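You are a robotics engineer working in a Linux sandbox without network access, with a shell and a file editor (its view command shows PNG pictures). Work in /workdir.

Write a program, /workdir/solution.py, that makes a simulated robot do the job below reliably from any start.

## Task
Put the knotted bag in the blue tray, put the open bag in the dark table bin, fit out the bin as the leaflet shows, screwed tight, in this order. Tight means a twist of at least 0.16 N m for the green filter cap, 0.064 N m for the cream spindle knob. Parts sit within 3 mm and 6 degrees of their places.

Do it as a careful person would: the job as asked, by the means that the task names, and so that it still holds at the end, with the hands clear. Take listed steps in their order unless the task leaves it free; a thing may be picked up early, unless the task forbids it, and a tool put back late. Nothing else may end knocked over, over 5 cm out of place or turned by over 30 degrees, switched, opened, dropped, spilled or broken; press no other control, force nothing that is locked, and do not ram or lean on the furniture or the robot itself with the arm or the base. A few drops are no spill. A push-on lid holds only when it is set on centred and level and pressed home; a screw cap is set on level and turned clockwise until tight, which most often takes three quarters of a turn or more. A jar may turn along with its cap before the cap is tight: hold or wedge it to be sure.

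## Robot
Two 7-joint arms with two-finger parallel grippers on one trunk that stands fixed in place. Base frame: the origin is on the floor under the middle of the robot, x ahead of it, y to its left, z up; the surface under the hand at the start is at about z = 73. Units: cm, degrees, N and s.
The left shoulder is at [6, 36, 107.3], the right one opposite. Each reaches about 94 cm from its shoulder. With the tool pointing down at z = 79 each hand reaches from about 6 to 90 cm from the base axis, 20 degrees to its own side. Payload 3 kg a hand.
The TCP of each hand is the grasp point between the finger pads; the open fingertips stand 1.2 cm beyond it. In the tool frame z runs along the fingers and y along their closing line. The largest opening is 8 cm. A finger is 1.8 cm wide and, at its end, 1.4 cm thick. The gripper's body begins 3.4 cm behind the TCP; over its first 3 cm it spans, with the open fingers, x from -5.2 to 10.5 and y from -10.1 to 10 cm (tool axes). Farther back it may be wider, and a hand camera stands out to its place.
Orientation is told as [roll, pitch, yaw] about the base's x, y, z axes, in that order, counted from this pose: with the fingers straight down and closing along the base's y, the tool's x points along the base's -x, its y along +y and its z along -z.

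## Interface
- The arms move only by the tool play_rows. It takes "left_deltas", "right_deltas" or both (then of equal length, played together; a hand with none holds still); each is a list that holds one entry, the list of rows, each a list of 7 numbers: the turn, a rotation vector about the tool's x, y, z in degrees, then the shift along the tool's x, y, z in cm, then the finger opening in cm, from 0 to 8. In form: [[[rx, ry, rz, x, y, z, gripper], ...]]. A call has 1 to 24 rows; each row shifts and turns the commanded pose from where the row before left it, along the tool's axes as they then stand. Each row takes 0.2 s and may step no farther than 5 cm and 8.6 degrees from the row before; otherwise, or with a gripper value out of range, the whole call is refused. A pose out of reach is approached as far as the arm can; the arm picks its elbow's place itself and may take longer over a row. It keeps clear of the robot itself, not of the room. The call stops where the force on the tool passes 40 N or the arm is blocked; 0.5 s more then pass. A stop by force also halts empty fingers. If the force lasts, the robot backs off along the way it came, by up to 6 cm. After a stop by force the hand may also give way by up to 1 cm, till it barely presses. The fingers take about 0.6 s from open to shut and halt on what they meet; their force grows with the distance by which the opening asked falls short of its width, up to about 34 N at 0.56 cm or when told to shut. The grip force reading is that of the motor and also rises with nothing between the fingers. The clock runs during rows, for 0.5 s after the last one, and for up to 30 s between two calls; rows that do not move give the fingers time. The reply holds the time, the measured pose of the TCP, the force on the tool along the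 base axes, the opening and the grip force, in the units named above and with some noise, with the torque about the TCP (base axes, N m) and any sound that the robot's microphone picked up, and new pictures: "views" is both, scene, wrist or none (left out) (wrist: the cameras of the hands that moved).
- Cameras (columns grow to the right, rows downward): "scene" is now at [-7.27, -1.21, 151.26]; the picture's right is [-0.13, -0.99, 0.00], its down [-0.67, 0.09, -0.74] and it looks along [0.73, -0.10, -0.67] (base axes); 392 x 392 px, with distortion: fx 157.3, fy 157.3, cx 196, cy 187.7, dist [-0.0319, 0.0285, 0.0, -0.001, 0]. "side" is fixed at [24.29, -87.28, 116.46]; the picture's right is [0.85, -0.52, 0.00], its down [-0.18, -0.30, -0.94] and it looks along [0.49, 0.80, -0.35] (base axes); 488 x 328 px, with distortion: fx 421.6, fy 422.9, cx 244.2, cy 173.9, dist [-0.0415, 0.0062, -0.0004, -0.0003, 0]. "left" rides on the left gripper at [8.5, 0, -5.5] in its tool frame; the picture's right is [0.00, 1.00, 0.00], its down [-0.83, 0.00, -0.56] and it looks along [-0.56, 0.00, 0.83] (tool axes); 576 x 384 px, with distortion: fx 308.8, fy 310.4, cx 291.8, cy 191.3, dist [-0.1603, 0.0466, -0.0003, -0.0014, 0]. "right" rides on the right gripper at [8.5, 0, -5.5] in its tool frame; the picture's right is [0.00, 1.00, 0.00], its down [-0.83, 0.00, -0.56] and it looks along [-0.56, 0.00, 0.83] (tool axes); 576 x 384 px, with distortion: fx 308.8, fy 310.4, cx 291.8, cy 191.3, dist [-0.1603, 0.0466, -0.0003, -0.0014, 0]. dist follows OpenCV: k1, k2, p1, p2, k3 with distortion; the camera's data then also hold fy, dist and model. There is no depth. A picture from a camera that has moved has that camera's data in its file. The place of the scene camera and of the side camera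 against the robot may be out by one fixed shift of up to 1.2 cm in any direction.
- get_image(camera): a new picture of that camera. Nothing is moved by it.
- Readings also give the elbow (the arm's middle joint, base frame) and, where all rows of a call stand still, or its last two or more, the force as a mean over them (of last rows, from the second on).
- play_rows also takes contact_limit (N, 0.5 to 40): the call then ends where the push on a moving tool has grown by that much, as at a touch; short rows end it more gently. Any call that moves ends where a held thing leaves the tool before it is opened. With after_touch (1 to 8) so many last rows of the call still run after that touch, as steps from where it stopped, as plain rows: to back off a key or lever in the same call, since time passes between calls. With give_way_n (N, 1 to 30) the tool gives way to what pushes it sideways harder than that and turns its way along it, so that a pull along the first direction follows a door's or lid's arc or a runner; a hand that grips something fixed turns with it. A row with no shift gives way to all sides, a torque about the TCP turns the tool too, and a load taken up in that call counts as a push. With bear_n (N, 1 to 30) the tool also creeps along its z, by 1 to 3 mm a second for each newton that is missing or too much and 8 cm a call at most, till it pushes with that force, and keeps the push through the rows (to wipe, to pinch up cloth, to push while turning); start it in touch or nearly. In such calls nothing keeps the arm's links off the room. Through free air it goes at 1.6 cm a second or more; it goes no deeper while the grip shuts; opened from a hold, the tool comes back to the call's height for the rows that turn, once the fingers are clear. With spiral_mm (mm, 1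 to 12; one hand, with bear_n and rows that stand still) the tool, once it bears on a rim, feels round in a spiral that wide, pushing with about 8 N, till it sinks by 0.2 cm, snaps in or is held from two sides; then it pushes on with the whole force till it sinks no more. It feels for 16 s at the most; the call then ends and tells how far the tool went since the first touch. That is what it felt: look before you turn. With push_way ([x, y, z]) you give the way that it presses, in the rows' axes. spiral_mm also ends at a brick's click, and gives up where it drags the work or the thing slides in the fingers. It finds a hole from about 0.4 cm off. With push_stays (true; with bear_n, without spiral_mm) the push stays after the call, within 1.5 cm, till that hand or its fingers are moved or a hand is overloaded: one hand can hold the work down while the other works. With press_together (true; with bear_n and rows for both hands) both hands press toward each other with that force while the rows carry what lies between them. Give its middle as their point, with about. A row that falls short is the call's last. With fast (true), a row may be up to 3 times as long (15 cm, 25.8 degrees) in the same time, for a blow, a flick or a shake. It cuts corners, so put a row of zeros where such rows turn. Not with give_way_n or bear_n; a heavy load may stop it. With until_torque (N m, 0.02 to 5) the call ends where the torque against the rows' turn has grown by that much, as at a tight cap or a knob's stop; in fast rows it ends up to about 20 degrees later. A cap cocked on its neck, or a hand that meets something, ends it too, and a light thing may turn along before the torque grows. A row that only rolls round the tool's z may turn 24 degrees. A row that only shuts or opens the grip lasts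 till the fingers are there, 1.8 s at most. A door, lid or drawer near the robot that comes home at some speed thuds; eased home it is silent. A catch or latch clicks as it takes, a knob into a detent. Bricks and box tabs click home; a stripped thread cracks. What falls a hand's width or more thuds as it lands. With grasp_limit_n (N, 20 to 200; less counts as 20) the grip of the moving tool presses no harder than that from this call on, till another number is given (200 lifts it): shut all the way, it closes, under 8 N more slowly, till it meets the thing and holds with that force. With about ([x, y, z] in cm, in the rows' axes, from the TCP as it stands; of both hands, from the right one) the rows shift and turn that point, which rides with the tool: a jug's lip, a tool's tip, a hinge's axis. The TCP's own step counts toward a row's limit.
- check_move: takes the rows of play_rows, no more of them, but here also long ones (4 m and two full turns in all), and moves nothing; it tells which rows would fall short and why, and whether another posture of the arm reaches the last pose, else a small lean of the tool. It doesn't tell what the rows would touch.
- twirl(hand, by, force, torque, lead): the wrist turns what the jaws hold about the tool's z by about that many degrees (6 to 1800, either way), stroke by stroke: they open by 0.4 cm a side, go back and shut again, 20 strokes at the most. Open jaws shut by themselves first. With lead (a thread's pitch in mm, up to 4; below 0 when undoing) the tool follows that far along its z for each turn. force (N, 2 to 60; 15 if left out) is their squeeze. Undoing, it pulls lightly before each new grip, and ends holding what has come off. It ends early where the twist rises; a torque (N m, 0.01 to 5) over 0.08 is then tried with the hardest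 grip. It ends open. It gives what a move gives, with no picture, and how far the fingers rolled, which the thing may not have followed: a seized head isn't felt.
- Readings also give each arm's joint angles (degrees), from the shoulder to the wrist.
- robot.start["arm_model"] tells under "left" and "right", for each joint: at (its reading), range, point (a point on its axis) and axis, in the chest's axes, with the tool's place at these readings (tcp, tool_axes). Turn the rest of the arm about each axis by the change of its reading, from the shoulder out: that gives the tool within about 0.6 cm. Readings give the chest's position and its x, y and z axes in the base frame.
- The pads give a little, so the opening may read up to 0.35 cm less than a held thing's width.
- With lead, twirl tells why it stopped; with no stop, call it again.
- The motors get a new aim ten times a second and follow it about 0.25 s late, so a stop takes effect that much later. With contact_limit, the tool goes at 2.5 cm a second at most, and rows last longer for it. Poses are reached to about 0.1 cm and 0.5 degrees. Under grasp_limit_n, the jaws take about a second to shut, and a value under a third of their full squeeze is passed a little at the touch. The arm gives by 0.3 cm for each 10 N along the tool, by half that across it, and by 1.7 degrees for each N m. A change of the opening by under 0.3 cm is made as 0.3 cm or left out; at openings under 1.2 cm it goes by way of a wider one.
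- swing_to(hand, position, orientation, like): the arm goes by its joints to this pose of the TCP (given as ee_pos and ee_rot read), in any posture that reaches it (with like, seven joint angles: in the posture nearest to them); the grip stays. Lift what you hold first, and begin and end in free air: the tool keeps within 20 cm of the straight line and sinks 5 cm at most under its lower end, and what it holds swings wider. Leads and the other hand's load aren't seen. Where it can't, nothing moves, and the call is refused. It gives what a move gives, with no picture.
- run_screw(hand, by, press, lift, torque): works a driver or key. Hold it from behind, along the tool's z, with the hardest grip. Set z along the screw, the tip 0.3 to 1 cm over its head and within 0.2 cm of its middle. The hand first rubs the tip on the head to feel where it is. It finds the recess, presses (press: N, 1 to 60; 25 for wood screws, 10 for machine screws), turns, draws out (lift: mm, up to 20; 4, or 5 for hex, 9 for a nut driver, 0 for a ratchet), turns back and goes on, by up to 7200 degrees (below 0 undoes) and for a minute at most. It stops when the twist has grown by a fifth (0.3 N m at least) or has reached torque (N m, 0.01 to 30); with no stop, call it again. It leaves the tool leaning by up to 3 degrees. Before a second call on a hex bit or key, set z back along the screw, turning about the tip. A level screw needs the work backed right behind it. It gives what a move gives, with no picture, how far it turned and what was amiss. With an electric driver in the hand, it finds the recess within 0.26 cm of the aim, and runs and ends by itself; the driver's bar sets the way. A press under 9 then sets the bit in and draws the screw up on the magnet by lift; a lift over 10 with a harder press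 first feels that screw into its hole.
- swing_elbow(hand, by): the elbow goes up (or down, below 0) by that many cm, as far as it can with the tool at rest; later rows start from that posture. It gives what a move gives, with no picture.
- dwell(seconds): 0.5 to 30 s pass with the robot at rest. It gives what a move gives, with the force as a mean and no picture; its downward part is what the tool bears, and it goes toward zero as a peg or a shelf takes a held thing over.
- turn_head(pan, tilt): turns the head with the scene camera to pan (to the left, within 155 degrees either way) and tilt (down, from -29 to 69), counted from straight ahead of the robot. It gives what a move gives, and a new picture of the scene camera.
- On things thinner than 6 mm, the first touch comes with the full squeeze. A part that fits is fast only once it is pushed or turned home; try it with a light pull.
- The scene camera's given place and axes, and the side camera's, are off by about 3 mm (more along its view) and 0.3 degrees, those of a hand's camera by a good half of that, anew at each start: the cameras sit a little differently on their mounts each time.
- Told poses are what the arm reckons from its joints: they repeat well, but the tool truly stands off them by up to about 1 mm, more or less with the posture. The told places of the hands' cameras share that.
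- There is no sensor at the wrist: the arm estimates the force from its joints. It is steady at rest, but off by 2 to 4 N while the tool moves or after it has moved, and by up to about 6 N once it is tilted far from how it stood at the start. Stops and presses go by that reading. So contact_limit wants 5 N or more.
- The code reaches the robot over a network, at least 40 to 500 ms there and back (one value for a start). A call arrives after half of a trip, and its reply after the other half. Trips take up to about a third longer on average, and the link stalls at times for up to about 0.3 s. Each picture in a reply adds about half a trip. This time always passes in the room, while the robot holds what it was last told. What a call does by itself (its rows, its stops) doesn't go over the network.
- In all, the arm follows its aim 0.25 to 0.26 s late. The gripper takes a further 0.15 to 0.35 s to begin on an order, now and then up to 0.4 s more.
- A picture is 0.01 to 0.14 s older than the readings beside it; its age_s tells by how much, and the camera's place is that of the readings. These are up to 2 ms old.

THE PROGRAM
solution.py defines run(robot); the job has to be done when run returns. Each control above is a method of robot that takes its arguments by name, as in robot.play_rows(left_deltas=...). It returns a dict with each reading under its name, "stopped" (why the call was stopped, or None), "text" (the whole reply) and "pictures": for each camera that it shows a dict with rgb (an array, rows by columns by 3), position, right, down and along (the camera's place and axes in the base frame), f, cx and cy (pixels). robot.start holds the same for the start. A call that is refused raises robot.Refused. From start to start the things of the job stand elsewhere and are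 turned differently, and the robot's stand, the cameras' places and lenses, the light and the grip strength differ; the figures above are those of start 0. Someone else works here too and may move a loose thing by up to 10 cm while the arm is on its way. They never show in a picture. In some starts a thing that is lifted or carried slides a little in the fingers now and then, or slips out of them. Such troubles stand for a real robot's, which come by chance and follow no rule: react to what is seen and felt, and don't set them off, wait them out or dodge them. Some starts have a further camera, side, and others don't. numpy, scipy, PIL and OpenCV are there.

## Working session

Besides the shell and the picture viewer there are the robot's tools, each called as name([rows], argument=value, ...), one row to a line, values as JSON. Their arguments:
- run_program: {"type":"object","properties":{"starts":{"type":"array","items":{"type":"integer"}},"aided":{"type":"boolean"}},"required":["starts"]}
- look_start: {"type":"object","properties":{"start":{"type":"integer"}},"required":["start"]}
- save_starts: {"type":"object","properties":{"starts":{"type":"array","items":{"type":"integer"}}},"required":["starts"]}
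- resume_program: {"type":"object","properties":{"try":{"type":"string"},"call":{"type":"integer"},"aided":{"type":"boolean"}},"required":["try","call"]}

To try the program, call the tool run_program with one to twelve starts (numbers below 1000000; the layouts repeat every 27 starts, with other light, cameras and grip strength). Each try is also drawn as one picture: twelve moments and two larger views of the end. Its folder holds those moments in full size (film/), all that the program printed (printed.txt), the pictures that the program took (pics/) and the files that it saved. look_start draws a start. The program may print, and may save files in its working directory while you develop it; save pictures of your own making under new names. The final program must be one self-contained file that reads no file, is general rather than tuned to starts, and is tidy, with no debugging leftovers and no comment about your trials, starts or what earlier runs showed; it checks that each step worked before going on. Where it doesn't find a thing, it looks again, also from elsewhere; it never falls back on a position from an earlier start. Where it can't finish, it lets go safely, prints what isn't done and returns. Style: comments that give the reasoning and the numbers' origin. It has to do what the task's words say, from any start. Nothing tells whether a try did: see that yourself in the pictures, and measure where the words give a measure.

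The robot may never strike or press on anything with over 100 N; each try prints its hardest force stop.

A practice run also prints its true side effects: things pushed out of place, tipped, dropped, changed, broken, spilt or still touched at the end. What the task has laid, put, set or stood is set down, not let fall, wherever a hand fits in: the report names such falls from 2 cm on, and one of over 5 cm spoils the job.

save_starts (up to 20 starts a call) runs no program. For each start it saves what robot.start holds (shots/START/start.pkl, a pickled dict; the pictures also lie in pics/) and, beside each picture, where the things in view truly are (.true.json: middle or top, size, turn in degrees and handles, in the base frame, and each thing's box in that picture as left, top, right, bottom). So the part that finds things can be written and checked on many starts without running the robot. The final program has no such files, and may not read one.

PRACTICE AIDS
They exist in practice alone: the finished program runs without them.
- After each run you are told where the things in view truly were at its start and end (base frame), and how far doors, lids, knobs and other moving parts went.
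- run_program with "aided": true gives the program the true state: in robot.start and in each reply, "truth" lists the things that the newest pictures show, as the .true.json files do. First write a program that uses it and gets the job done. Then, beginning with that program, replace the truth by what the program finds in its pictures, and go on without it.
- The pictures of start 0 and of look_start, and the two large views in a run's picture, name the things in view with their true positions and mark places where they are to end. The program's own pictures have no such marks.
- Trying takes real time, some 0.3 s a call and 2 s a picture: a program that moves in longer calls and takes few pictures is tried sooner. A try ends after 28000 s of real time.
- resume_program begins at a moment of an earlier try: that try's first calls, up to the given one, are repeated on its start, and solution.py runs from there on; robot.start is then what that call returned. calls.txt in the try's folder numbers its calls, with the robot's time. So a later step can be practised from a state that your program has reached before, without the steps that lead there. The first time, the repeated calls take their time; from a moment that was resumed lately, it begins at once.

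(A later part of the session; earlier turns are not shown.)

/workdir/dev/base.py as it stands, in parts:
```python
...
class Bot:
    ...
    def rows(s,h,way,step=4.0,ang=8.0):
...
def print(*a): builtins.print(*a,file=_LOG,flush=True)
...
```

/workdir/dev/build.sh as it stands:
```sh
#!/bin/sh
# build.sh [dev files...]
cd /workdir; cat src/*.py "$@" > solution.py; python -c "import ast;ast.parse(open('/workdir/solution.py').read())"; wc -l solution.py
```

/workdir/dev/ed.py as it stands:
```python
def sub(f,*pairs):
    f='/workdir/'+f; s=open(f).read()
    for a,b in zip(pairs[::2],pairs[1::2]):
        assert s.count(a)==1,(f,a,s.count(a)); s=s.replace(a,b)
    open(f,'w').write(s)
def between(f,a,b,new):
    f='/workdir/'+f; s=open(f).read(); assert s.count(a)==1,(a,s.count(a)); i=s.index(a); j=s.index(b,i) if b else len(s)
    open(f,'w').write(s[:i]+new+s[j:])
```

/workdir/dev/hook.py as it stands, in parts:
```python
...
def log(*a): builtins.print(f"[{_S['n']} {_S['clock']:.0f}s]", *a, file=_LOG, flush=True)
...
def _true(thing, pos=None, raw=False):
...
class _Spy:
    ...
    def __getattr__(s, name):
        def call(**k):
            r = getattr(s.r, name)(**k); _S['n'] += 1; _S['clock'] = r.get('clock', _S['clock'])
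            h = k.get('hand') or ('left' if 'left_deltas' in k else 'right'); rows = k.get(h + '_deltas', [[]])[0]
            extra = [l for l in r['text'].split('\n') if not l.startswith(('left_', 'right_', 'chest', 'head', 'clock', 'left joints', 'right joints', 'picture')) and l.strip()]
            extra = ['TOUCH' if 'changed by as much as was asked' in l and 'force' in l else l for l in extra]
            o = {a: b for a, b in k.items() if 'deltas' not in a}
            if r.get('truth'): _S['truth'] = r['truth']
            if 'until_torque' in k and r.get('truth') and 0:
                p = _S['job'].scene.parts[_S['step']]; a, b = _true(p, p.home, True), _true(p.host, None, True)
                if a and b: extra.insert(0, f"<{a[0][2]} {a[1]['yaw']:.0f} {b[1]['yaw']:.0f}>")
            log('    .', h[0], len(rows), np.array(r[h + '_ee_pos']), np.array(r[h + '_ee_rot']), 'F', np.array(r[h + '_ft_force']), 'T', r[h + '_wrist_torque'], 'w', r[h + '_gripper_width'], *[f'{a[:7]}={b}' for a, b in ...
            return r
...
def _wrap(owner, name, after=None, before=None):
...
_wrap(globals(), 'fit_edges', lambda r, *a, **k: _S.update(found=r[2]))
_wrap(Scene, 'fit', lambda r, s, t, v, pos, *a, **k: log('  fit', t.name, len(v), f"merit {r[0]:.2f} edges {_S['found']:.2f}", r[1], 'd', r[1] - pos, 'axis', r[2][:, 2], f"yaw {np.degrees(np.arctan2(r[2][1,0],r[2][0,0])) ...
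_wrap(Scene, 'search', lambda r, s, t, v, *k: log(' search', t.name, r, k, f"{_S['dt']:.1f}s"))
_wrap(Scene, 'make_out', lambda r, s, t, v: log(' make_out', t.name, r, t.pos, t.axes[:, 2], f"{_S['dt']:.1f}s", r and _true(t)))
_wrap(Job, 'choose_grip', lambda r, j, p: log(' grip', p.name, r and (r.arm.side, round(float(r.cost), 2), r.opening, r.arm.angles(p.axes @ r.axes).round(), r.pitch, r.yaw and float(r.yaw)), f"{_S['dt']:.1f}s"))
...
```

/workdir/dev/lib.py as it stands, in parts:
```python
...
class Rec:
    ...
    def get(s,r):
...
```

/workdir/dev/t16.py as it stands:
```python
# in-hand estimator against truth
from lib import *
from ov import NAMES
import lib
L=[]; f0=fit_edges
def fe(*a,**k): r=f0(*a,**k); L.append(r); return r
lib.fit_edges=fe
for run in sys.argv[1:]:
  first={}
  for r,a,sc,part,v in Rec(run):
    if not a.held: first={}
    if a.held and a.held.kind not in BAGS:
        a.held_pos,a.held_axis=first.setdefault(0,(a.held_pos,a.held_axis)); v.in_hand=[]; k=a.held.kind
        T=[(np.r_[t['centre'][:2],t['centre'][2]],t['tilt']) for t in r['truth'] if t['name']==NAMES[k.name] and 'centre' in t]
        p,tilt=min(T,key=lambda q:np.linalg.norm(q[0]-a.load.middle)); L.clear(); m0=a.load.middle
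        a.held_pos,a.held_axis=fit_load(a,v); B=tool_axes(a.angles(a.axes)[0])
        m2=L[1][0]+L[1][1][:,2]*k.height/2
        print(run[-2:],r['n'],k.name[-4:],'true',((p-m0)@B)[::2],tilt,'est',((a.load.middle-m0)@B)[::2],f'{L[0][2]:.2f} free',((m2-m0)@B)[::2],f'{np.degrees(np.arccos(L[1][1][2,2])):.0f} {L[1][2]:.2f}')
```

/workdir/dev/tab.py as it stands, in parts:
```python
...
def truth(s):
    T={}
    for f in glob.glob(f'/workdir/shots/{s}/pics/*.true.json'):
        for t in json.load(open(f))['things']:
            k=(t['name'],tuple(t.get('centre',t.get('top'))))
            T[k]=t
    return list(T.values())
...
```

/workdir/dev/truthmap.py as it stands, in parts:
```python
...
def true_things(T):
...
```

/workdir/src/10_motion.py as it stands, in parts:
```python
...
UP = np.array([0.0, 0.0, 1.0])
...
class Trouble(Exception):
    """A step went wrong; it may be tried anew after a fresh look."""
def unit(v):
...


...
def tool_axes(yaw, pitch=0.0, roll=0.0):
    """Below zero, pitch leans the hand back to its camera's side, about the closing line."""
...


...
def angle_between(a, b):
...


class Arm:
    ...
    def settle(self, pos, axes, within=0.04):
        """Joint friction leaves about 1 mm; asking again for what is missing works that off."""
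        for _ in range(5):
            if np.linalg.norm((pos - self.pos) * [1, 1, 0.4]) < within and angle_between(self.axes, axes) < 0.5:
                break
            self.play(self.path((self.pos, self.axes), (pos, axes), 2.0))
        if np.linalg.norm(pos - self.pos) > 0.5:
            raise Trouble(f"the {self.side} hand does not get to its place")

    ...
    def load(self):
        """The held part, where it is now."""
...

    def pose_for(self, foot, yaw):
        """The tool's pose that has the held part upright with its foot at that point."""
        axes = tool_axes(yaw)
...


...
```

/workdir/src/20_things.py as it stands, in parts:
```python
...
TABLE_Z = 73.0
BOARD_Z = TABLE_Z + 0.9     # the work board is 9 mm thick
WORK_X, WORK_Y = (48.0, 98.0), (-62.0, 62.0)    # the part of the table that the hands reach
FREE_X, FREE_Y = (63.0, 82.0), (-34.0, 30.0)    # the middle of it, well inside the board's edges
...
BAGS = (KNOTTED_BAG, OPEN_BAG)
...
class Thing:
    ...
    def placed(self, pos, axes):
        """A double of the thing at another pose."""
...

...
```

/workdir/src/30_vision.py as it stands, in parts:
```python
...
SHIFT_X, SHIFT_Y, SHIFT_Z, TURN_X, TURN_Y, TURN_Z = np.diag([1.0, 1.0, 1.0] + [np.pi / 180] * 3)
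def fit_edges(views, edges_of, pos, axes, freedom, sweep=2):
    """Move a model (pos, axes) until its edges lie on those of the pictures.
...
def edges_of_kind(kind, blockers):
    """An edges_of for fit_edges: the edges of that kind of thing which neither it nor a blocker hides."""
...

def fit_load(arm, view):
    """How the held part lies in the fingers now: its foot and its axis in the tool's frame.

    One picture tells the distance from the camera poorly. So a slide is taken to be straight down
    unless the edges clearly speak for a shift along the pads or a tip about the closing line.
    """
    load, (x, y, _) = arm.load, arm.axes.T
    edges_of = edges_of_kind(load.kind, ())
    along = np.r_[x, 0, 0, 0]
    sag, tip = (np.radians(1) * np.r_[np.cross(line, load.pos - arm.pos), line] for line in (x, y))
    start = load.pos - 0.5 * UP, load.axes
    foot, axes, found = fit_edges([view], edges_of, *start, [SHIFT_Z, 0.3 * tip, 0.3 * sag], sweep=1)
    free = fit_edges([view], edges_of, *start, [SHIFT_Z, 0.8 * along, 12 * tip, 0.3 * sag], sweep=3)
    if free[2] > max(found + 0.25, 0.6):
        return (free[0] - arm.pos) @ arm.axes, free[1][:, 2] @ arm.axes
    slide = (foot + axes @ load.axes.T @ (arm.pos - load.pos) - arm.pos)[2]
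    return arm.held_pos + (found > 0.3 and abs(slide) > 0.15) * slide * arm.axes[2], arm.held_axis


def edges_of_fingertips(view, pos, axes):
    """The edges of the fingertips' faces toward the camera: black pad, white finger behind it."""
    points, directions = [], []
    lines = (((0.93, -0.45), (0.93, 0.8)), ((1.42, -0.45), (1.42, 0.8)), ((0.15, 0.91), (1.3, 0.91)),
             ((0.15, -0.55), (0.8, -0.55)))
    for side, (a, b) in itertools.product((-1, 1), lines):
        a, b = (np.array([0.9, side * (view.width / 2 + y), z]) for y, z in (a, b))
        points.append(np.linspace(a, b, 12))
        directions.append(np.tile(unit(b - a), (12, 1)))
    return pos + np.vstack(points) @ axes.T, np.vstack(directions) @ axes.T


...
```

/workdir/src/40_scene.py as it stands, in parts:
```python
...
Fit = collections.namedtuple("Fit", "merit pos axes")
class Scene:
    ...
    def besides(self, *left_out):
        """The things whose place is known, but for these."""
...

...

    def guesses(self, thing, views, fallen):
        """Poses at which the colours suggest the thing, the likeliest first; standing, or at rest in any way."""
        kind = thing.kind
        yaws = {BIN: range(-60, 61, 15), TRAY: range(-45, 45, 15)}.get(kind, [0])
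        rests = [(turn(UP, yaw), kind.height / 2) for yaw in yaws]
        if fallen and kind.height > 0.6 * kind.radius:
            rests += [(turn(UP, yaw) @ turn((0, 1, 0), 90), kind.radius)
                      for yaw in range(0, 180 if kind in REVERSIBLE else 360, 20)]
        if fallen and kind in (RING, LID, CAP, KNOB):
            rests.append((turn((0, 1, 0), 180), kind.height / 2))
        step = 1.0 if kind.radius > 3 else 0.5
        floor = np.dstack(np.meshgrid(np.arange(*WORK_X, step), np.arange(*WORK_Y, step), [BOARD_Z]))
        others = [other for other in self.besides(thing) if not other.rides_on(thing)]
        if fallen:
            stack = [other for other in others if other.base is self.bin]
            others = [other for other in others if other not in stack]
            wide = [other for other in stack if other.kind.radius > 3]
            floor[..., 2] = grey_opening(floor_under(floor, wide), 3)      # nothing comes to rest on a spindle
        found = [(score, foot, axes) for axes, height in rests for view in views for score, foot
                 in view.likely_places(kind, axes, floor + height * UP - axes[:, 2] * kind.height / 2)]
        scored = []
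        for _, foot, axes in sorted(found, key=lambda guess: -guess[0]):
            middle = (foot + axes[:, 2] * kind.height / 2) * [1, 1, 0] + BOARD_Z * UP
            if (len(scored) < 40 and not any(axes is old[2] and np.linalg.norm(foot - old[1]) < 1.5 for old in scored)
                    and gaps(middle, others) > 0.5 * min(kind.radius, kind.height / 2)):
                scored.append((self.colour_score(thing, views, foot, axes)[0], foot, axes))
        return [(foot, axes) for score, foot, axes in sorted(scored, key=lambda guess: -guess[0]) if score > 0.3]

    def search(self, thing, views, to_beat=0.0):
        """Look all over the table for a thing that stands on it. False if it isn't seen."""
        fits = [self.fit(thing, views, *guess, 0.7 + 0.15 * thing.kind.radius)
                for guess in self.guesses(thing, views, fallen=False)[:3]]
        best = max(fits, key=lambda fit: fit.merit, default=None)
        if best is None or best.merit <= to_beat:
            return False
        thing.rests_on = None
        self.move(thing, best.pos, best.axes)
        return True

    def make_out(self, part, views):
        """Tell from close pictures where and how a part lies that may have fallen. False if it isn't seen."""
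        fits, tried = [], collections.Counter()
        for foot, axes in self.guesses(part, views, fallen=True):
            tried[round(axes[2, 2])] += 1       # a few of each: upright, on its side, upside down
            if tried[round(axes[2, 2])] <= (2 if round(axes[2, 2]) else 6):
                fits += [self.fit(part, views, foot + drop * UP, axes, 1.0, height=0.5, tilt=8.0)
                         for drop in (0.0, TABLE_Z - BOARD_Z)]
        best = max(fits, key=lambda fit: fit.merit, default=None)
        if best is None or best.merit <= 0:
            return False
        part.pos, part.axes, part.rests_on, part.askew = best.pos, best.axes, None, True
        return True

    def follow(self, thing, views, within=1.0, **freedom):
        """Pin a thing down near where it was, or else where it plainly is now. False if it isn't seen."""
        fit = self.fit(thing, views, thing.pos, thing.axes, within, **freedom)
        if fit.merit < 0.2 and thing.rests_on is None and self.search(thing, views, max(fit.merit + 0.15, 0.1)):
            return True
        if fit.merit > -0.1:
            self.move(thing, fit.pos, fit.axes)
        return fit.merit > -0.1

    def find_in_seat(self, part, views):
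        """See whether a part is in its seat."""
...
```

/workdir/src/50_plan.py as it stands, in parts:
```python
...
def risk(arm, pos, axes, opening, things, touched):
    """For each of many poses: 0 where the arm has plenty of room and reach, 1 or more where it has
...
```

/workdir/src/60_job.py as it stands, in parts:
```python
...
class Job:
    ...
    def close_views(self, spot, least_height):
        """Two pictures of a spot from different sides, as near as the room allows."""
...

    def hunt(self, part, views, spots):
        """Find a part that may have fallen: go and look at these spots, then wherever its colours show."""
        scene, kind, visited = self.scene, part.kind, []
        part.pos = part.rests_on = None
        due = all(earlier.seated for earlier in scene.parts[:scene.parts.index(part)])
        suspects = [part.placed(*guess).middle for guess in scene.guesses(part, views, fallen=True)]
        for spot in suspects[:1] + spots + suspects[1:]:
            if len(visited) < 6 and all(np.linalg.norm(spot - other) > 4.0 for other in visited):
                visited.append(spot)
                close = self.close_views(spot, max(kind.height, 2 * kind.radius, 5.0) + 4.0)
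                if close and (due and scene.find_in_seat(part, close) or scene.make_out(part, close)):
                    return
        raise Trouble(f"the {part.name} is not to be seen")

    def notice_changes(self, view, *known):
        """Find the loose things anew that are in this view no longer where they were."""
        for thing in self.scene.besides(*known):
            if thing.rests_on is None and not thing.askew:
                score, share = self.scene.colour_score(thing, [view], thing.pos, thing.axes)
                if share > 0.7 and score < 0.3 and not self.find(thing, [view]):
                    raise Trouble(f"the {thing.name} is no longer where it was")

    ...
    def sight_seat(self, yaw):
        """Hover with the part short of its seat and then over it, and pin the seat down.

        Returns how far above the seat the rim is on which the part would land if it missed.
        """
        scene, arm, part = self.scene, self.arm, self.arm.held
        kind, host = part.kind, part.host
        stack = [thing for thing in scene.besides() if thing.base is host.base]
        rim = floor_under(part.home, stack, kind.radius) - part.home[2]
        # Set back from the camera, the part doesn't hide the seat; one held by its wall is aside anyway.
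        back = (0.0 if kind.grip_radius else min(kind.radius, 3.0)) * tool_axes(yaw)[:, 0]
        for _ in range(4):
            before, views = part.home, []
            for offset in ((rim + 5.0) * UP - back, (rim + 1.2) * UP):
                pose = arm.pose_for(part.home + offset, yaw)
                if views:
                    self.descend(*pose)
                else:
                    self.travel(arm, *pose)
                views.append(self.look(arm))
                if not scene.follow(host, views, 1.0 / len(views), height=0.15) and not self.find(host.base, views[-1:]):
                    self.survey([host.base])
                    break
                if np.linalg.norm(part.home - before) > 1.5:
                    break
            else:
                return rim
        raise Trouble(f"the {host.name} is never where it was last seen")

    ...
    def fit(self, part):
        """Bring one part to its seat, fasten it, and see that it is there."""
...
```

```bash
cd /workdir && sh dev/lg.sh runs/019_start0 119 153 | cut -c1-125 | sed 's/ T \[[^,]*,[^,]*,/ T[/' | awk 'NR<12||NR>21'; cat > /tmp/e.py <<'E'
exec(open('dev/ed.py').read())
between('src/30_vision.py','def fit_load(','def edges_of_fingertips','''def fit_load(arm, view):
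    """How the held part lies in the fingers now: its foot and its axis in the tool's frame.

    It may have slid down or along the pads, tipped about the closing line, or sagged a little.
    """
    load, (x, y, _) = arm.load, arm.axes.T
    sag, tip = (np.radians(1) * np.r_[np.cross(line, load.pos - arm.pos), line] for line in (x, y))
    freedom = [SHIFT_Z, np.r_[0.8 * x, 0, 0, 0], 12 * tip, 0.5 * sag]
    foot, axes, found = fit_edges([view], edges_of_kind(load.kind, ()), load.pos - 0.5 * UP, load.axes, freedom, sweep=3)
    if found < 0.4:
        return arm.held_pos, arm.held_axis
    if angle_between(axes, load.axes) > 4:
        return (foot - arm.pos) @ arm.axes, axes[:, 2] @ arm.axes
    # Less of a tilt is noise. Sideways, up to 2 mm, this picture is no better than those before the grip.
    shift = load.placed(foot, axes).middle - load.middle
    shift[:2] -= 0.5 * np.clip(shift[:2], -0.2, 0.2)
    return arm.held_pos + shift @ arm.axes, arm.held_axis


''')
sub('src/10_motion.py','''            if np.linalg.norm((pos - self.pos) * [1, 1, 0.4]) < within and angle_between(self.axes, axes) < 0.5:
                break
''','''            there = np.linalg.norm((pos - self.pos) * [1, 1, 0.4]) < within and angle_between(self.axes, axes) < 0.5
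            if there or self.force @ unit(pos - self.pos) < -9.0:       # or something is in the way
                break
''')
sub('src/60_job.py','''        back = (0.0 if kind.grip_radius else min(kind.radius, 3.0)) * tool_axes(yaw)[:, 0]
''','''        back = min(kind.radius, 3.0) * tool_axes(yaw)[:, 0]
        pos, axes = arm.pose_for(part.home + (rim + 4.0) * UP - 1.3 * back, yaw)
        if kind.grip_radius or risk(arm, pos[None], axes[None], arm.width, scene.besides(), ())[0] > 0.6:
            back = 0.0
''')
# --- search for fallen parts
sub('src/40_scene.py','''    def guesses(self, thing, views, fallen):
        """Poses at which the colours suggest the thing, the likeliest first; standing, or at rest in any way."""
''','''    def guesses(self, thing, views, fallen=False, near=None):
        """Poses at which the colours suggest the thing, the likeliest first.

        They are standing ones or, if it may have fallen, any at rest; all over the table or near a spot.
        """
''','''        floor = np.dstack(np.meshgrid(np.arange(*WORK_X, step), np.arange(*WORK_Y, step), [BOARD_Z]))
''','''        spans = (WORK_X, WORK_Y) if near is None else [(middle - 7.0, middle + 7.0) for middle in near[:2]]
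        floor = np.dstack(np.meshgrid(*(np.arange(*span, step) for span in spans), [BOARD_Z]))
''','self.guesses(thing, views, fallen=False)[:3]','self.guesses(thing, views)[:3]')
between('src/40_scene.py','    def make_out(','    def follow(','''    def make_out(self, part, views, near=None):
        """The ways in which a part may lie that has perhaps fallen, the likeliest first."""
        fits, tried = [], collections.Counter()
        for foot, axes in self.guesses(part, views, True, near):
            tried[round(axes[2, 2])] += 1       # a few of each: upright, on its side, upside down
            if tried[round(axes[2, 2])] <= (3 if round(axes[2, 2]) else 6):
                fits += [self.fit(part, views, foot + drop * UP, axes, 1.0, height=0.5, tilt=8.0)
                         for drop in (0.0, TABLE_Z - BOARD_Z)]      # on the board or beside it
        return sorted(fits, key=lambda fit: -fit.merit)

''')
between('src/60_job.py','    def hunt(','    def notice_changes','''    def hunt(self, part, views, spots):
        """Find a part that may have fallen: go and look where these views suggest it, and at these spots."""
        scene, kind, visited, best = self.scene, part.kind, [], Fit(0.1, None, np.eye(3))
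        part.pos = part.rests_on = None
        due = all(earlier.seated for earlier in scene.parts[:scene.parts.index(part)])
        suspects = [(fit.merit, part.placed(fit.pos, fit.axes).middle) for fit in scene.make_out(part, views)]
        for _, spot in sorted(suspects + [(0.25, spot) for spot in spots], key=lambda suspect: -suspect[0]):
            if best.merit < 0.35 and len(visited) < 5 and all(np.linalg.norm(spot - other) > 4.0 for other in visited):
                visited.append(spot)
                if close := self.close_views(spot, max(kind.height, 2 * kind.radius, 5.0) + 4.0):
                    if due and np.linalg.norm(spot - part.home) < 10.0 and scene.find_in_seat(part, close):
                        return
                    best = max([best, *scene.make_out(part, close, spot)], key=lambda fit: fit.merit)
        if best.pos is None:
            raise Trouble(f"the {part.name} is not to be seen")
        part.pos, part.axes, part.askew = best.pos, best.axes, True

''')
sub('src/20_things.py','WORK_X, WORK_Y = (48.0, 98.0)','WORK_X, WORK_Y = (48.0, 94.0)')
sub('dev/hook.py',"""_wrap(Scene, 'make_out', lambda r, s, t, v: log(' make_out', t.name, r, t.pos, t.axes[:, 2], f"{_S['dt']:.1f}s", r and _true(t)))""",
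"""_wrap(Scene, 'make_out', lambda r, s, t, v, *a: (_S.update(quiet=0), log(' make_out', t.name, len(v), *a, *[(round(f.merit, 2), f.pos, f.axes[:, 2]) for f in r[:2]], f"{_S['dt']:.1f}s", r and _true(t, r[0].pos))), lambda *a: _S.update(quiet=1))""",
"lambda r, s, t, v, pos, *a, **k: log('  fit'","lambda r, s, t, v, pos, *a, **k: _S.get('quiet') or log('  fit'",
"'right joints', 'picture'))","'right joints', 'picture', 'stops so far'))")
E
python /tmp/e.py; cd dev; python lay.py 2>/dev/null | head -3 | cut -c1-300; python - <<'E'
from lib import *
import collections
D=collections.defaultdict(list)
for s in range(27):
    for t in true_things(truth(s)): D[t.name].append(t.pos[:2])
for k,v in D.items(): print(k,np.min(v,0),np.max(v,0))
E
```

```text
[119 242s] . r 11 [73.12 -6.88 94.03] [.2 .3 135.] F [1.5 -.3 1.8] T[.02] w 4.73 contact=6.0 TOUCH
[120 244s] . r 6 [73.12 -6.87 94.02] [.2 .3 135.] F [1.7 .9 1.2] T[.01] w 4.73 contact=12.0 TOUCH
[120 244s] inserted filter cap off [-.01 .02 -.06] feels 2
[120 244s] screw filter cap
[121 245s] . r 2 [73.11 -6.91 93.98] [-.2 . 137.6] F [.9 -.6 .] T[-.09] w 5.92
[122 247s] . r 1 [73.1 -6.85 94.03] [-.1 .1 137.7] F [2. . .5] T[-.09] w 4.76 grasp_l=200
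[123 252s] . r 21 [73.14 -6.75 93.86] [.1 -.5 -2.3] F [-3.1 -1.8 23.5] T[.01] w 4.76 bear_n=25.0 push_wa=[-.0,.0034
[124 253s] . r 2 [73.1 -6.79 93.87] [.1 -.5 -2.2] F [.5 2. 5.9] T[.02] w 4.76
[125 258s] . r 20 [73.06 -6.9 93.43] [.8 -.3 137.3] F [1.1 1.6 .7] T[-.03] w 5.85
[126 260s] . r 1 [73.07 -6.85 93.45] [.8 -.3 137.1] F [.5 1.6 .5] T[-.03] w 4.86 grasp_l=200
[127 265s] . r 21 [73.24 -6.69 93.3] [.7 -1.1 -2.5] F [-4. -2.4 26.3] T[-.1] w 4.86 bear_n=25.0 push_wa=[.005235963
[138 298s] . r 1 [72.92 -7.06 93.16] [.5 -.5 132.4] F [2. .6 -.6] T[-.02] w 5.92
[139 299s] . r 1 [72.95 -7.03 93.2] [.5 -.5 127.5] F [3. 1.3 2.2] T[-.01] w 5.92
[140 300s] . r 1 [72.94 -6.93 93.17] [.5 -.5 122.5] F [.8 -2.3 1.4] T[-.01] w 5.92
[141 300s] . r 1 [72.95 -6.98 93.13] [.6 -.6 117.5] F [1.4 .1 1.1] T[-.02] w 5.92
[142 301s] . r 1 [72.93 -6.93 93.14] [.6 -.6 112.6] F [1.5 1.1 .6] T[-.02] w 5.92
[143 302s] . r 1 [72.93 -6.94 93.15] [.6 -.6 107.3] F [1.5 -.2 .1] T[-.08] w 5.92
[143 302s] torques filter cap 560.0 [(-.02),(-.01),(-.01),(-.02),(-.02),(-.08)]
[144 304s] . r 6 [73.11 -6.92 93.59] [. .1 137.9] F [. -.5 -.9] T[-.01] w 5.92
[145 306s] . r 1 [73.12 -6.81 93.62] [. .1 137.8] F [1.9 -1.6 2.8] T[-.05] w 4.9 grasp_l=200
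[146 307s] . r 4 [73.27 -6.81 93.64] [. .2 133.2] F [-1.1 -3.7 23.8] T[.44] w 4.9 bear_n=25.0 push_wa=[-.00174532836
[147 308s] . r 1 [73.26 -6.81 93.64] [-.1 .2 128.6] F [-1.2 -1.6 24.5] T[.42] w 4.9 bear_n=25.0 push_wa=[-.001745328
[148 309s] . r 1 [73.26 -6.82 93.64] [-.1 .2 123.5] F [-2.2 -2.7 25.7] T[.42] w 4.9 bear_n=25.0 push_wa=[-.001745328
[149 310s] . r 1 [73.25 -6.85 93.63] [-.2 .2 118.5] F [3.5 -1.1 24.9] T[.38] w 4.9 bear_n=25.0 push_wa=[-.001745328
[150 310s] . r 1 [73.27 -6.79 93.63] [-.2 .1 113.2] F [-2.4 -3.8 26.5] T[.25] w 4.9 bear_n=25.0 push_wa=[-.001745328
[151 311s] . r 1 [73.28 -6.83 93.63] [-.2 .1 108.4] F [.1 -2.5 24.8] T[.48] w 4.9 bear_n=25.0 push_wa=[-.001745328365
[152 312s] . r 2 [73.18 -6.92 93.62] [-.3 .1 107.9] F [2.8 1.8 7.2] T[-.02] w 4.9
[152 312s] torques filter cap 560.0 [(0.44),(0.42),(0.42),(0.38),(0.25),(0.48)]
[152 312s] leave 
[153 314s] . r 1 [73.16 -6.93 93.61] [-.1 .1 107.9] F [1.7 1.2 -.3] T[-.05] w 5.88 grasp_l=200
 0 bin [ 73.1 -12. ] | tray(-7.5,34.2) bag(-7.5,20.0) lid(12.0,18.3) ring(8.8,40.6) flt(-12.2,-12.8) cap(-10.5,-26.0) roll(2.5,-18.0) roll(2.5,-26.0) knob(11.9,-12.3) knob(8.6,-37.4) brush(-10.2,-38.0) btl(1.5,-34.0) 
 1 bin [73.1  3. ] | tray(-7.5,34.2) bag(-7.5,20.0) lid(12.0,18.3) ring(8.9,38.8) flt(-11.9,-16.5) cap(-10.5,-26.0) roll(-15.1,-6.7) roll(0.5,-28.2) knob(0.3,-16.9) knob(-4.5,-26.0) brush(6.7,-37.0) btl(1.5,-34.0) 
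 2 bin [73.1  3. ] | tray(-7.5,34.2) bag(-7.5,20.0) lid(12.0,18.3) ring(10.5,33.7) flt(-15.2,-18.1) cap(9.7,-38.0) roll(13.8,-13.4) roll(2.5,-26.0) knob(-14.7,-6.7) knob(-4.5,-26.0) brush(-6.4,-37.7) btl(1.5,-34.0) 
knotted bag [73.1 -6.5] [78.1  8.5]
open bag [65.6  8. ] [70.6 23. ]
rim ring [81.9 24. ] [89.5 45.8]
lid [85.1  6.3] [90.1 21.3]
filter [ 56.4 -41.4] [85.1 -3.7]
bag roll [ 56.1 -38. ] [87.7 -3.7]
brush [ 61.9 -50. ] [ 86.6 -21.8]
scent bottle [ 70.6 -46. ] [ 79.6 -28.3]
filter cap [ 62.6 -39.8] [ 82.8 -21.3]
spindle knob [ 55.8 -51.6] [88.1 -2.8]
tray [65.6 22.2] [70.6 37.2]
bin [73.1 -6.5] [78.1  8.5]
```

```bash
cd /workdir && cat > /tmp/e.py <<'E'
exec(open('dev/ed.py').read())
between('dev/hook.py',"            if 'until_torque' in k and r.get('truth') and 0:","            log('    .'","""            a = _S['job'].arm
            q = a.held is not None and not a.held.seated and h == a.side and _true(a.held, a.load.pos - a.pos + r[h + '_ee_pos'], True)
            if q:
                ro, pi, ya = r[h + '_ee_rot']; rel = (np.array(q[1]['centre']) - r[h + '_ee_pos']) @ tool_axes(ya, pi, ro)
                if _S.get('rel') is None: _S['rel'] = rel
                if np.linalg.norm(rel - _S['rel']) > (.8 if a.held.kind in BAGS else .25):
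                    log('SLIDE', a.held.name, rel - _S['rel'], 'pitch', pi, 'tilt', q[1].get('tilt'), 'at', np.array(q[1]['centre']), 'Fz', r[h + '_ft_force'][2]); _S['rel'] = rel
            elif a.held is None:
                _S['rel'] = None
                if 'grasp_limit_n' in k and _S.get('step') is not None and rows[0][6] == 0:
                    q = _true(_S['job'].scene.parts[_S['step']], None, True); ro, pi, ya = r[h + '_ee_rot']
                    if q: _S['rel'] = (np.array(q[1]['centre']) - r[h + '_ee_pos']) @ tool_axes(ya, pi, ro)
            o.pop('push_way', None)
""")
E
python /tmp/e.py; sh dev/build.sh dev/hook.py
```

```text
1616 solution.py
```

run_program(starts=[5,26,9,3,17,10,13,22], aided=true)

```text
start 5: the program ran to its end; ended at 2126 s after 983 calls; force stops 0; side effects: none; picture: runs/020_start5/film.png
truly, at the start (base frame, cm): knotted bag middle [78.1, 8.5, 83.8], turned -90.0 degrees; carry tray top [70.6, 37.2, 74.3], turned -90.0 degrees; open bag middle [70.6, 23.0, 78.6]; green rim ring middle [89.5, 40.6, 75.0], turned -149.0 degrees; cream bin lid middle [90.1, 21.3, 75.7], turned -90.0 degrees; charcoal filter middle [63.7, -3.7, 75.0], turned -22.0 degrees; small bag roll middle [80.6, -15.0, 77.0], turned -90.0 degrees; small bag roll middle [80.6, -23.0, 77.0], turned -90.0 degrees; round wooden brush middle [74.2, -34.4, 77.7], turned -71.0 degrees; small scent bottle middle [79.2, -28.4, 78.8], turned -108.0 degrees; green filter cap middle [67.6, -23.0, 75.2], turned -90.0 degrees; cream spindle knob middle [70.1, -14.6, 74.8], turned -11.0 degrees; cream spindle knob middle [73.6, -23.0, 74.8], turned -90.0 degrees; blue tray middle [70.6, 37.2, 75.6], turned -90.0 degrees; dark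 table bin middle [78.1, 3.0, 81.2], turned -90.0 degrees; beige work board middle [79.1, 3.5, 73.4], turned -90.0 degrees
truly, at the end (base frame, cm): knotted bag middle [70.6, 37.2, 82.6], turned -90.0 degrees; carry tray top [70.7, 37.2, 74.3], turned -90.0 degrees; open bag middle [78.7, 6.5, 80.2]; dark table bin top [78.2, 7.2, 75.5], turned -92.0 degrees; green rim ring middle [78.2, 7.3, 88.8], turned -165.0 degrees; cream bin lid middle [78.2, 7.3, 91.0], turned -130.0 degrees; charcoal filter middle [78.2, 7.3, 92.9], turned -52.0 degrees; small bag roll middle [81.1, -3.2, 78.6], turned -73.0 degrees; small bag roll middle [74.6, -2.9, 78.6], turned 39.0 degrees; round wooden brush middle [74.3, -8.1, 79.3], turned -141.0 degrees; small scent bottle middle [81.0, -8.4, 80.4], turned -108.0 degrees; green filter cap middle [78.2, 7.3, 93.1], turned 120.0 degrees; cream spindle knob middle [74.6, -2.9, 82.8], turned 8.0 degrees; cream spindle knob middle [81.2, -3.1, 82.8], turned -172.0 degrees; blue tray middle [70.7, 37.2, 75.6], turned -90.0 degrees
Trouble with the filter cap: the scent bottle is no longer where it was.
Trouble with the spindle knob: the jaws closed to 2.3 cm on the spindle knob.
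Trouble with the spindle knob: the right hand does not get to its place.
Trouble with the spindle knob: the right hand does not get to its place.
Trouble with the brush: the right hand met something on its way down.
Trouble with the brush: no grip on the brush is free and in reach.
Trouble with the brush: the brush is not to be seen.
All parts are in place.

start 26: the program ran to its end; ended at 1576 s after 828 calls; force stops 0; side effects: none; picture: runs/020_start26/film.png
truly, at the start (base frame, cm): knotted bag middle [78.1, 8.5, 83.8], turned -90.0 degrees; carry tray top [70.6, 37.2, 74.3], turned -90.0 degrees; open bag middle [70.6, 23.0, 78.6]; green rim ring middle [88.8, 44.3, 75.0], turned -171.0 degrees; cream bin lid middle [90.1, 21.3, 75.7], turned -90.0 degrees; charcoal filter middle [67.6, -15.0, 75.0], turned -90.0 degrees; small bag roll middle [80.6, -15.0, 77.0], turned -90.0 degrees; small bag roll middle [80.6, -23.0, 77.0], turned -90.0 degrees; round wooden brush middle [69.6, -31.0, 77.7], turned -90.0 degrees; small scent bottle middle [79.6, -31.0, 78.8], turned -90.0 degrees; green filter cap middle [67.6, -23.0, 75.2], turned -90.0 degrees; cream spindle knob middle [64.0, -8.2, 74.8], turned -7.0 degrees; cream spindle knob middle [73.8, -17.6, 74.8], turned 16.0 degrees; blue tray middle [70.6, 37.2, 75.6], turned -90.0 degrees; dark table bin middle [78.1, 3.0, 81.2], turned -90.0 degrees; beige work board middle [79.1, 3.5, 73.4], turned -90.0 degrees
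truly, at the end (base frame, cm): knotted bag middle [70.7, 37.0, 82.6], turned -90.0 degrees; carry tray top [70.7, 37.2, 74.3], turned -90.0 degrees; open bag middle [78.8, 6.4, 80.2]; dark table bin top [78.3, 7.2, 75.5], turned -92.0 degrees; green rim ring middle [78.3, 7.4, 88.8], turned 178.0 degrees; cream bin lid middle [78.4, 7.4, 91.0], turned -145.0 degrees; charcoal filter middle [78.4, 7.5, 92.9], turned -82.0 degrees; small bag roll middle [81.3, -3.2, 78.6], turned -84.0 degrees; small bag roll middle [74.7, -2.9, 78.6], turned 28.0 degrees; round wooden brush middle [74.5, -8.2, 79.3], turned -80.0 degrees; small scent bottle middle [81.2, -8.4, 80.4], turned -90.0 degrees; green filter cap middle [78.4, 7.4, 93.1], turned 31.0 degrees; cream spindle knob middle [81.3, -3.1, 82.8], turned -8.0 degrees; cream spindle knob middle [74.7, -2.9, 82.8], turned 30.0 degrees; blue tray middle [70.7, 37.2, 75.6], turned -90.0 degrees
Trouble with the rim ring: the rim ring does not show in its place.
Trouble with the spindle knob: the spindle knob left the fingers.
All parts are in place.

start 9: the program ran to its end; ended at 169 s after 72 calls; force stops 0; side effects: none; picture: runs/020_start9/film.png
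truly, at the start (base frame, cm): knotted bag middle [78.1, -1.5, 83.8], turned -90.0 degrees; carry tray top [70.6, 27.2, 74.3], turned -90.0 degrees; open bag middle [70.6, 13.0, 78.6]; green rim ring middle [87.3, 35.7, 74.8], turned 100.0 degrees; cream bin lid middle [90.1, 11.3, 75.7], turned -90.0 degrees; charcoal filter middle [66.8, -19.0, 75.0], turned -13.0 degrees; small bag roll middle [80.6, -25.0, 77.0], turned -90.0 degrees; small bag roll middle [80.6, -33.0, 77.0], turned -90.0 degrees; round wooden brush middle [69.0, -45.2, 77.7], turned -53.0 degrees; small scent bottle middle [79.4, -37.9, 78.8], turned -92.0 degrees; green filter cap middle [67.6, -33.0, 75.2], turned -90.0 degrees; cream spindle knob middle [68.5, -24.3, 74.8], turned -60.0 degrees; cream spindle knob middle [73.6, -33.0, 74.8], turned -90.0 degrees; blue tray middle [70.6, 27.2, 75.6], turned -90.0 degrees
truly, at the end (base frame, cm): knotted bag middle [78.1, -1.5, 83.8], turned -90.0 degrees; carry tray top [70.6, 27.2, 74.3], turned -90.0 degrees; open bag middle [70.6, 13.0, 78.6]; dark table bin top [78.1, -1.5, 75.5], turned -90.0 degrees; green rim ring middle [87.3, 35.7, 74.8], turned 100.0 degrees; cream bin lid middle [90.1, 11.3, 75.7], turned -90.0 degrees; charcoal filter middle [66.8, -19.0, 75.0], turned -13.0 degrees; small bag roll middle [80.6, -25.0, 77.0], turned -90.0 degrees; small bag roll middle [80.6, -33.0, 77.0], turned -90.0 degrees; round wooden brush middle [69.0, -45.2, 77.7], turned -53.0 degrees; small scent bottle middle [79.4, -37.9, 78.8], turned -92.0 degrees; green filter cap middle [67.6, -33.0, 75.2], turned -90.0 degrees; cream spindle knob middle [68.5, -24.3, 74.8], turned -60.0 degrees; cream spindle knob middle [73.6, -33.0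, 74.8], turned -90.0 degrees; blue tray middle [70.6, 27.2, 75.6], turned -90.0 degrees
Trouble with the knotted bag: the knotted bag is no longer where it was.
Trouble with the knotted bag: the knotted bag is no longer where it was.
Trouble with the knotted bag: the knotted bag is no longer where it was.
Trouble with the knotted bag: the knotted bag is no longer where it was.
Trouble with the knotted bag: the knotted bag is no longer where it was.
Not done: knotted bag, open bag, rim ring, lid, filter, filter cap, bag roll, bag roll, spindle knob, spindle knob, brush, scent bottle

start 3: the program ran to its end; ended at 1233 s after 580 calls; force stops 0; side effects: none; picture: runs/020_start3/film.png
truly, at the start (base frame, cm): knotted bag middle [73.1, 8.5, 83.8], turned -90.0 degrees; carry tray top [65.6, 37.2, 74.3], turned -90.0 degrees; open bag middle [65.6, 23.0, 78.6]; green rim ring middle [85.0, 45.8, 74.8], turned -57.0 degrees; cream bin lid middle [85.1, 21.3, 75.7], turned -90.0 degrees; charcoal filter middle [57.2, -8.0, 75.0], turned -47.0 degrees; small bag roll middle [87.7, -10.3, 77.0], turned 6.0 degrees; small bag roll middle [74.3, -23.8, 77.0], turned -12.0 degrees; round wooden brush middle [64.6, -31.0, 77.7], turned -90.0 degrees; small scent bottle middle [74.6, -31.0, 78.8], turned -90.0 degrees; green filter cap middle [62.6, -23.0, 75.2], turned -90.0 degrees; cream spindle knob middle [57.2, -16.9, 74.8], turned 157.0 degrees; cream spindle knob middle [70.5, -16.5, 74.8], turned -69.0 degrees; blue tray middle [65.6, 37.2, 75.6], turned -90.0 degrees; dark table bin middle [73.1, 3.0, 81.2], turned -90.0 degrees; beige work board middle [74.1, 3.5, 73.4], turned -90.0 degrees
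truly, at the end (base frame, cm): knotted bag middle [65.6, 37.2, 82.6], turned -90.0 degrees; carry tray top [65.7, 37.2, 74.3], turned -90.0 degrees; open bag middle [72.7, 7.5, 80.2]; green rim ring middle [73.4, 8.4, 88.8], turned -112.0 degrees; cream bin lid middle [73.4, 8.4, 91.0], turned 104.0 degrees; charcoal filter middle [73.3, 8.4, 93.0], turned 178.0 degrees; small bag roll middle [76.4, -2.0, 78.6], turned 65.0 degrees; small bag roll middle [69.8, -1.8, 78.6], turned -8.0 degrees; round wooden brush middle [69.6, -6.9, 79.3], turned -75.0 degrees; small scent bottle middle [76.3, -7.3, 80.4], turned -90.0 degrees; green filter cap middle [73.4, 8.4, 93.1], turned 55.0 degrees; cream spindle knob middle [76.4, -1.9, 82.8], turned 171.0 degrees; cream spindle knob middle [69.8, -1.7, 82.8], turned -87.0 degrees; blue tray middle [65.7, 37.2, 75.6], turned -90.0 degrees
All parts are in place.

start 17: the program ran to its end; ended at 189 s after 76 calls; force stops 0; side effects: none; picture: runs/020_start17/film.png
truly, at the start (base frame, cm): knotted bag middle [73.1, -6.5, 83.8], turned -90.0 degrees; carry tray top [65.6, 22.2, 74.3], turned -90.0 degrees; open bag middle [65.6, 8.0, 78.6]; green rim ring middle [82.4, 31.4, 74.7], turned 83.0 degrees; cream bin lid middle [85.1, 6.3, 75.7], turned -90.0 degrees; charcoal filter middle [60.6, -24.3, 75.0], turned 109.0 degrees; small bag roll middle [75.6, -30.0, 77.0], turned -90.0 degrees; small bag roll middle [75.6, -38.0, 77.0], turned -90.0 degrees; round wooden brush middle [61.9, -49.9, 77.7], turned 1.0 degrees; small scent bottle middle [74.6, -46.0, 78.8], turned -90.0 degrees; green filter cap middle [68.6, -31.3, 75.2], turned 85.0 degrees; cream spindle knob middle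 [58.3, -30.7, 74.8], turned 98.0 degrees; cream spindle knob middle [71.2, -51.6, 74.8], turned -13.0 degrees; blue tray middle [65.6, 22.2, 75.6], turned -90.0 degrees
truly, at the end (base frame, cm): knotted bag middle [73.1, -6.5, 83.8], turned -90.0 degrees; carry tray top [65.6, 22.2, 74.3], turned -90.0 degrees; open bag middle [65.6, 8.0, 78.6]; dark table bin top [73.1, -6.5, 75.5], turned -90.0 degrees; green rim ring middle [82.4, 31.4, 74.7], turned 83.0 degrees; cream bin lid middle [85.1, 6.3, 75.7], turned -90.0 degrees; charcoal filter middle [60.6, -24.3, 75.0], turned 109.0 degrees; small bag roll middle [75.6, -30.0, 77.0], turned -90.0 degrees; small bag roll middle [75.6, -38.0, 77.0], turned -90.0 degrees; round wooden brush middle [61.9, -49.9, 77.7], turned 1.0 degrees; small scent bottle middle [74.6, -46.0, 78.8], turned -90.0 degrees; green filter cap middle [68.6, -31.3, 75.2], turned 85.0 degrees; cream spindle knob middle [58.3, -30.7, 74.8], turned 98.0 degrees; cream spindle knob middle [71.2, -51.6, 74.8], turned -13.0 degrees; blue tray middle [65.6, 22.2, 75.6], turned -90.0 degrees
Trouble with the knotted bag: the knotted bag is no longer where it was.
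Trouble with the knotted bag: the knotted bag is no longer where it was.
Trouble with the knotted bag: the knotted bag is no longer where it was.
Trouble with the knotted bag: the knotted bag is no longer where it was.
Trouble with the knotted bag: the knotted bag is no longer where it was.
Not done: knotted bag, open bag, rim ring, lid, filter, filter cap, bag roll, bag roll, spindle knob, spindle knob, brush, scent bottle

start 10: the program ran to its end; ended at 1614 s after 746 calls; force stops 0; side effects: bin brush on the floor; picture: runs/020_start10/film.png
truly, at the start (base frame, cm): knotted bag middle [73.1, 3.5, 83.8], turned -90.0 degrees; carry tray top [65.6, 32.2, 74.3], turned -90.0 degrees; open bag middle [65.6, 18.0, 78.6]; green rim ring middle [85.9, 38.4, 75.0], turned -63.0 degrees; cream bin lid middle [85.1, 16.3, 75.7], turned -90.0 degrees; charcoal filter middle [57.3, -21.0, 75.0], turned -24.0 degrees; small bag roll middle [75.6, -20.0, 77.0], turned -90.0 degrees; small bag roll middle [70.8, -30.6, 77.0], turned 167.0 degrees; round wooden brush middle [64.6, -36.0, 77.7], turned -90.0 degrees; small scent bottle middle [72.7, -36.4, 78.8], turned 22.0 degrees; green filter cap middle [62.6, -28.0, 75.2], turned -90.0 degrees; cream spindle knob middle [62.5, -14.8, 74.8], turned -156.0 degrees; cream spindle knob middle [70.9, -25.5, 74.8], turned 170.0 degrees; blue tray middle [65.6, 32.2, 75.6], turned -90.0 degrees; dark table bin middle [73.1, -2.0, 81.2], turned -90.0 degrees; beige work board middle [74.1, -1.5, 73.4], turned -90.0 degrees
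truly, at the end (base frame, cm): knotted bag middle [65.5, 32.2, 82.6], turned -90.0 degrees; carry tray top [65.7, 32.2, 74.3], turned -90.0 degrees; open bag middle [74.1, 2.6, 80.3]; dark table bin top [73.4, 3.4, 75.5], turned -91.0 degrees; green rim ring middle [73.4, 3.3, 88.8], turned -72.0 degrees; cream bin lid middle [73.3, 3.3, 91.0], turned -101.0 degrees; charcoal filter middle [73.3, 3.3, 92.9], turned -41.0 degrees; small bag roll middle [69.9, -6.7, 78.6], turned -104.0 degrees; small bag roll middle [76.5, -6.8, 78.6], turned 171.0 degrees; round wooden brush middle [100.3, -44.2, 1.8], turned 80.0 degrees; small scent bottle middle [76.9, -40.8, 75.5], turned 43.0 degrees; green filter cap middle [73.3, 3.3, 93.1], turned -136.0 degrees; cream spindle knob middle [76.5, -6.9, 82.8], turned -20.0 degrees; cream spindle knob middle [69.9, -6.7, 82.8], turned 60.0 degrees; blue tray middle [65.7, 32.2, 75.6], turned -90.0 degrees
Trouble with the spindle knob: the right hand does not get to its place.
Trouble with the brush: the scent bottle is no longer where it was.
Trouble with the brush: the scent bottle is no longer where it was.
Trouble with the brush: the brush left the fingers.
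Trouble with the brush: the brush is not to be seen.
Trouble with the brush: the brush is not to be seen.
Not done: brush, scent bottle

start 13: the program ran to its end; ended at 1423 s after 613 calls; force stops 0; side effects: none; picture: runs/020_start13/film.png
truly, at the start (base frame, cm): knotted bag middle [73.1, 3.5, 83.8], turned -90.0 degrees; carry tray top [65.6, 32.2, 74.3], turned -90.0 degrees; open bag middle [65.6, 18.0, 78.6]; green rim ring middle [85.3, 37.3, 75.0], turned 56.0 degrees; cream bin lid middle [85.1, 16.3, 75.7], turned -90.0 degrees; charcoal filter middle [60.0, -18.8, 75.0], turned 95.0 degrees; small bag roll middle [58.7, -8.8, 77.0], turned -77.0 degrees; small bag roll middle [75.6, -28.0, 77.0], turned -90.0 degrees; round wooden brush middle [64.6, -36.0, 77.7], turned -90.0 degrees; small scent bottle middle [70.6, -28.5, 78.8], turned -72.0 degrees; green filter cap middle [62.6, -28.0, 75.2], turned -90.0 degrees; cream spindle knob middle [68.6, -20.0, 74.8], turned -90.0 degrees; cream spindle knob middle [72.1, -41.5, 74.8], turned 29.0 degrees; blue tray middle [65.6, 32.2, 75.6], turned -90.0 degrees; dark table bin middle [73.1, -2.0, 81.2], turned -90.0 degrees; beige work board middle [74.1, -1.5, 73.4], turned -90.0 degrees
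truly, at the end (base frame, cm): knotted bag middle [65.7, 32.1, 82.6], turned -90.0 degrees; carry tray top [65.7, 32.2, 74.3], turned -90.0 degrees; open bag middle [74.1, 2.8, 80.2]; dark table bin top [73.4, 3.4, 75.5], turned -91.0 degrees; green rim ring middle [73.3, 3.4, 88.8], turned 55.0 degrees; cream bin lid middle [73.4, 3.4, 91.0], turned -139.0 degrees; charcoal filter middle [73.3, 3.4, 92.9], turned 47.0 degrees; small bag roll middle [76.6, -6.9, 78.6], turned -73.0 degrees; small bag roll middle [70.0, -6.7, 78.6], turned -166.0 degrees; round wooden brush middle [69.7, -12.0, 79.3], turned -90.0 degrees; small scent bottle middle [76.4, -12.1, 80.4], turned -72.0 degrees; green filter cap middle [73.4, 3.4, 93.1], turned 45.0 degrees; cream spindle knob middle [69.9, -6.7, 82.8], turned 160.0 degrees; cream spindle knob middle [76.5, -6.9, 82.8], turned 28.0 degrees; blue tray middle [65.7, 32.2, 75.6], turned -90.0 degrees
Trouble with the scent bottle: the scent bottle does not show in its place.
All parts are in place.

start 22: the program ran to its end; ended at 1243 s after 608 calls; force stops 0; side effects: none; picture: runs/020_start22/film.png
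truly, at the start (base frame, cm): knotted bag middle [73.1, 3.5, 83.8], turned -90.0 degrees; carry tray top [65.6, 32.2, 74.3], turned -90.0 degrees; open bag middle [65.6, 18.0, 78.6]; green rim ring middle [83.1, 34.7, 75.0], turned 124.0 degrees; cream bin lid middle [85.1, 16.3, 75.7], turned -90.0 degrees; charcoal filter middle [57.2, -41.3, 75.0], turned 27.0 degrees; small bag roll middle [65.2, -20.8, 77.0], turned 55.0 degrees; small bag roll middle [72.4, -29.8, 77.0], turned 139.0 degrees; round wooden brush middle [64.1, -40.4, 77.7], turned -166.0 degrees; small scent bottle middle [74.6, -36.0, 78.8], turned -90.0 degrees; green filter cap middle [62.6, -28.0, 75.2], turned -90.0 degrees; cream spindle knob middle [57.4, -18.6, 74.8], turned -20.0 degrees; cream spindle knob middle [75.6, -41.6, 74.8], turned 96.0 degrees; blue tray middle [65.6, 32.2, 75.6], turned -90.0 degrees; dark table bin middle [73.1, -2.0, 81.2], turned -90.0 degrees; beige work board middle [74.1, -1.5, 73.4], turned -90.0 degrees
truly, at the end (base frame, cm): knotted bag middle [65.8, 32.2, 82.6], turned -91.0 degrees; carry tray top [65.7, 32.2, 74.3], turned -90.0 degrees; open bag middle [74.1, 2.7, 80.3]; dark table bin top [73.5, 3.5, 75.5], turned -92.0 degrees; green rim ring middle [73.6, 3.6, 88.8], turned 109.0 degrees; cream bin lid middle [73.6, 3.5, 91.0], turned -141.0 degrees; charcoal filter middle [73.6, 3.5, 92.9], turned -32.0 degrees; small bag roll middle [76.3, -6.8, 78.6], turned 54.0 degrees; small bag roll middle [69.9, -6.5, 78.6], turned 106.0 degrees; round wooden brush middle [69.5, -11.7, 79.3], turned -166.0 degrees; small scent bottle middle [76.2, -12.2, 80.4], turned -90.0 degrees; green filter cap middle [73.6, 3.5, 93.1], turned 70.0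 degrees; cream spindle knob middle [76.4, -6.8, 82.8], turned -23.0 degrees; cream spindle knob middle [69.8, -6.6, 82.8], turned 99.0 degrees; blue tray middle [65.7, 32.2, 75.6], turned -90.0 degrees
All parts are in place.
```

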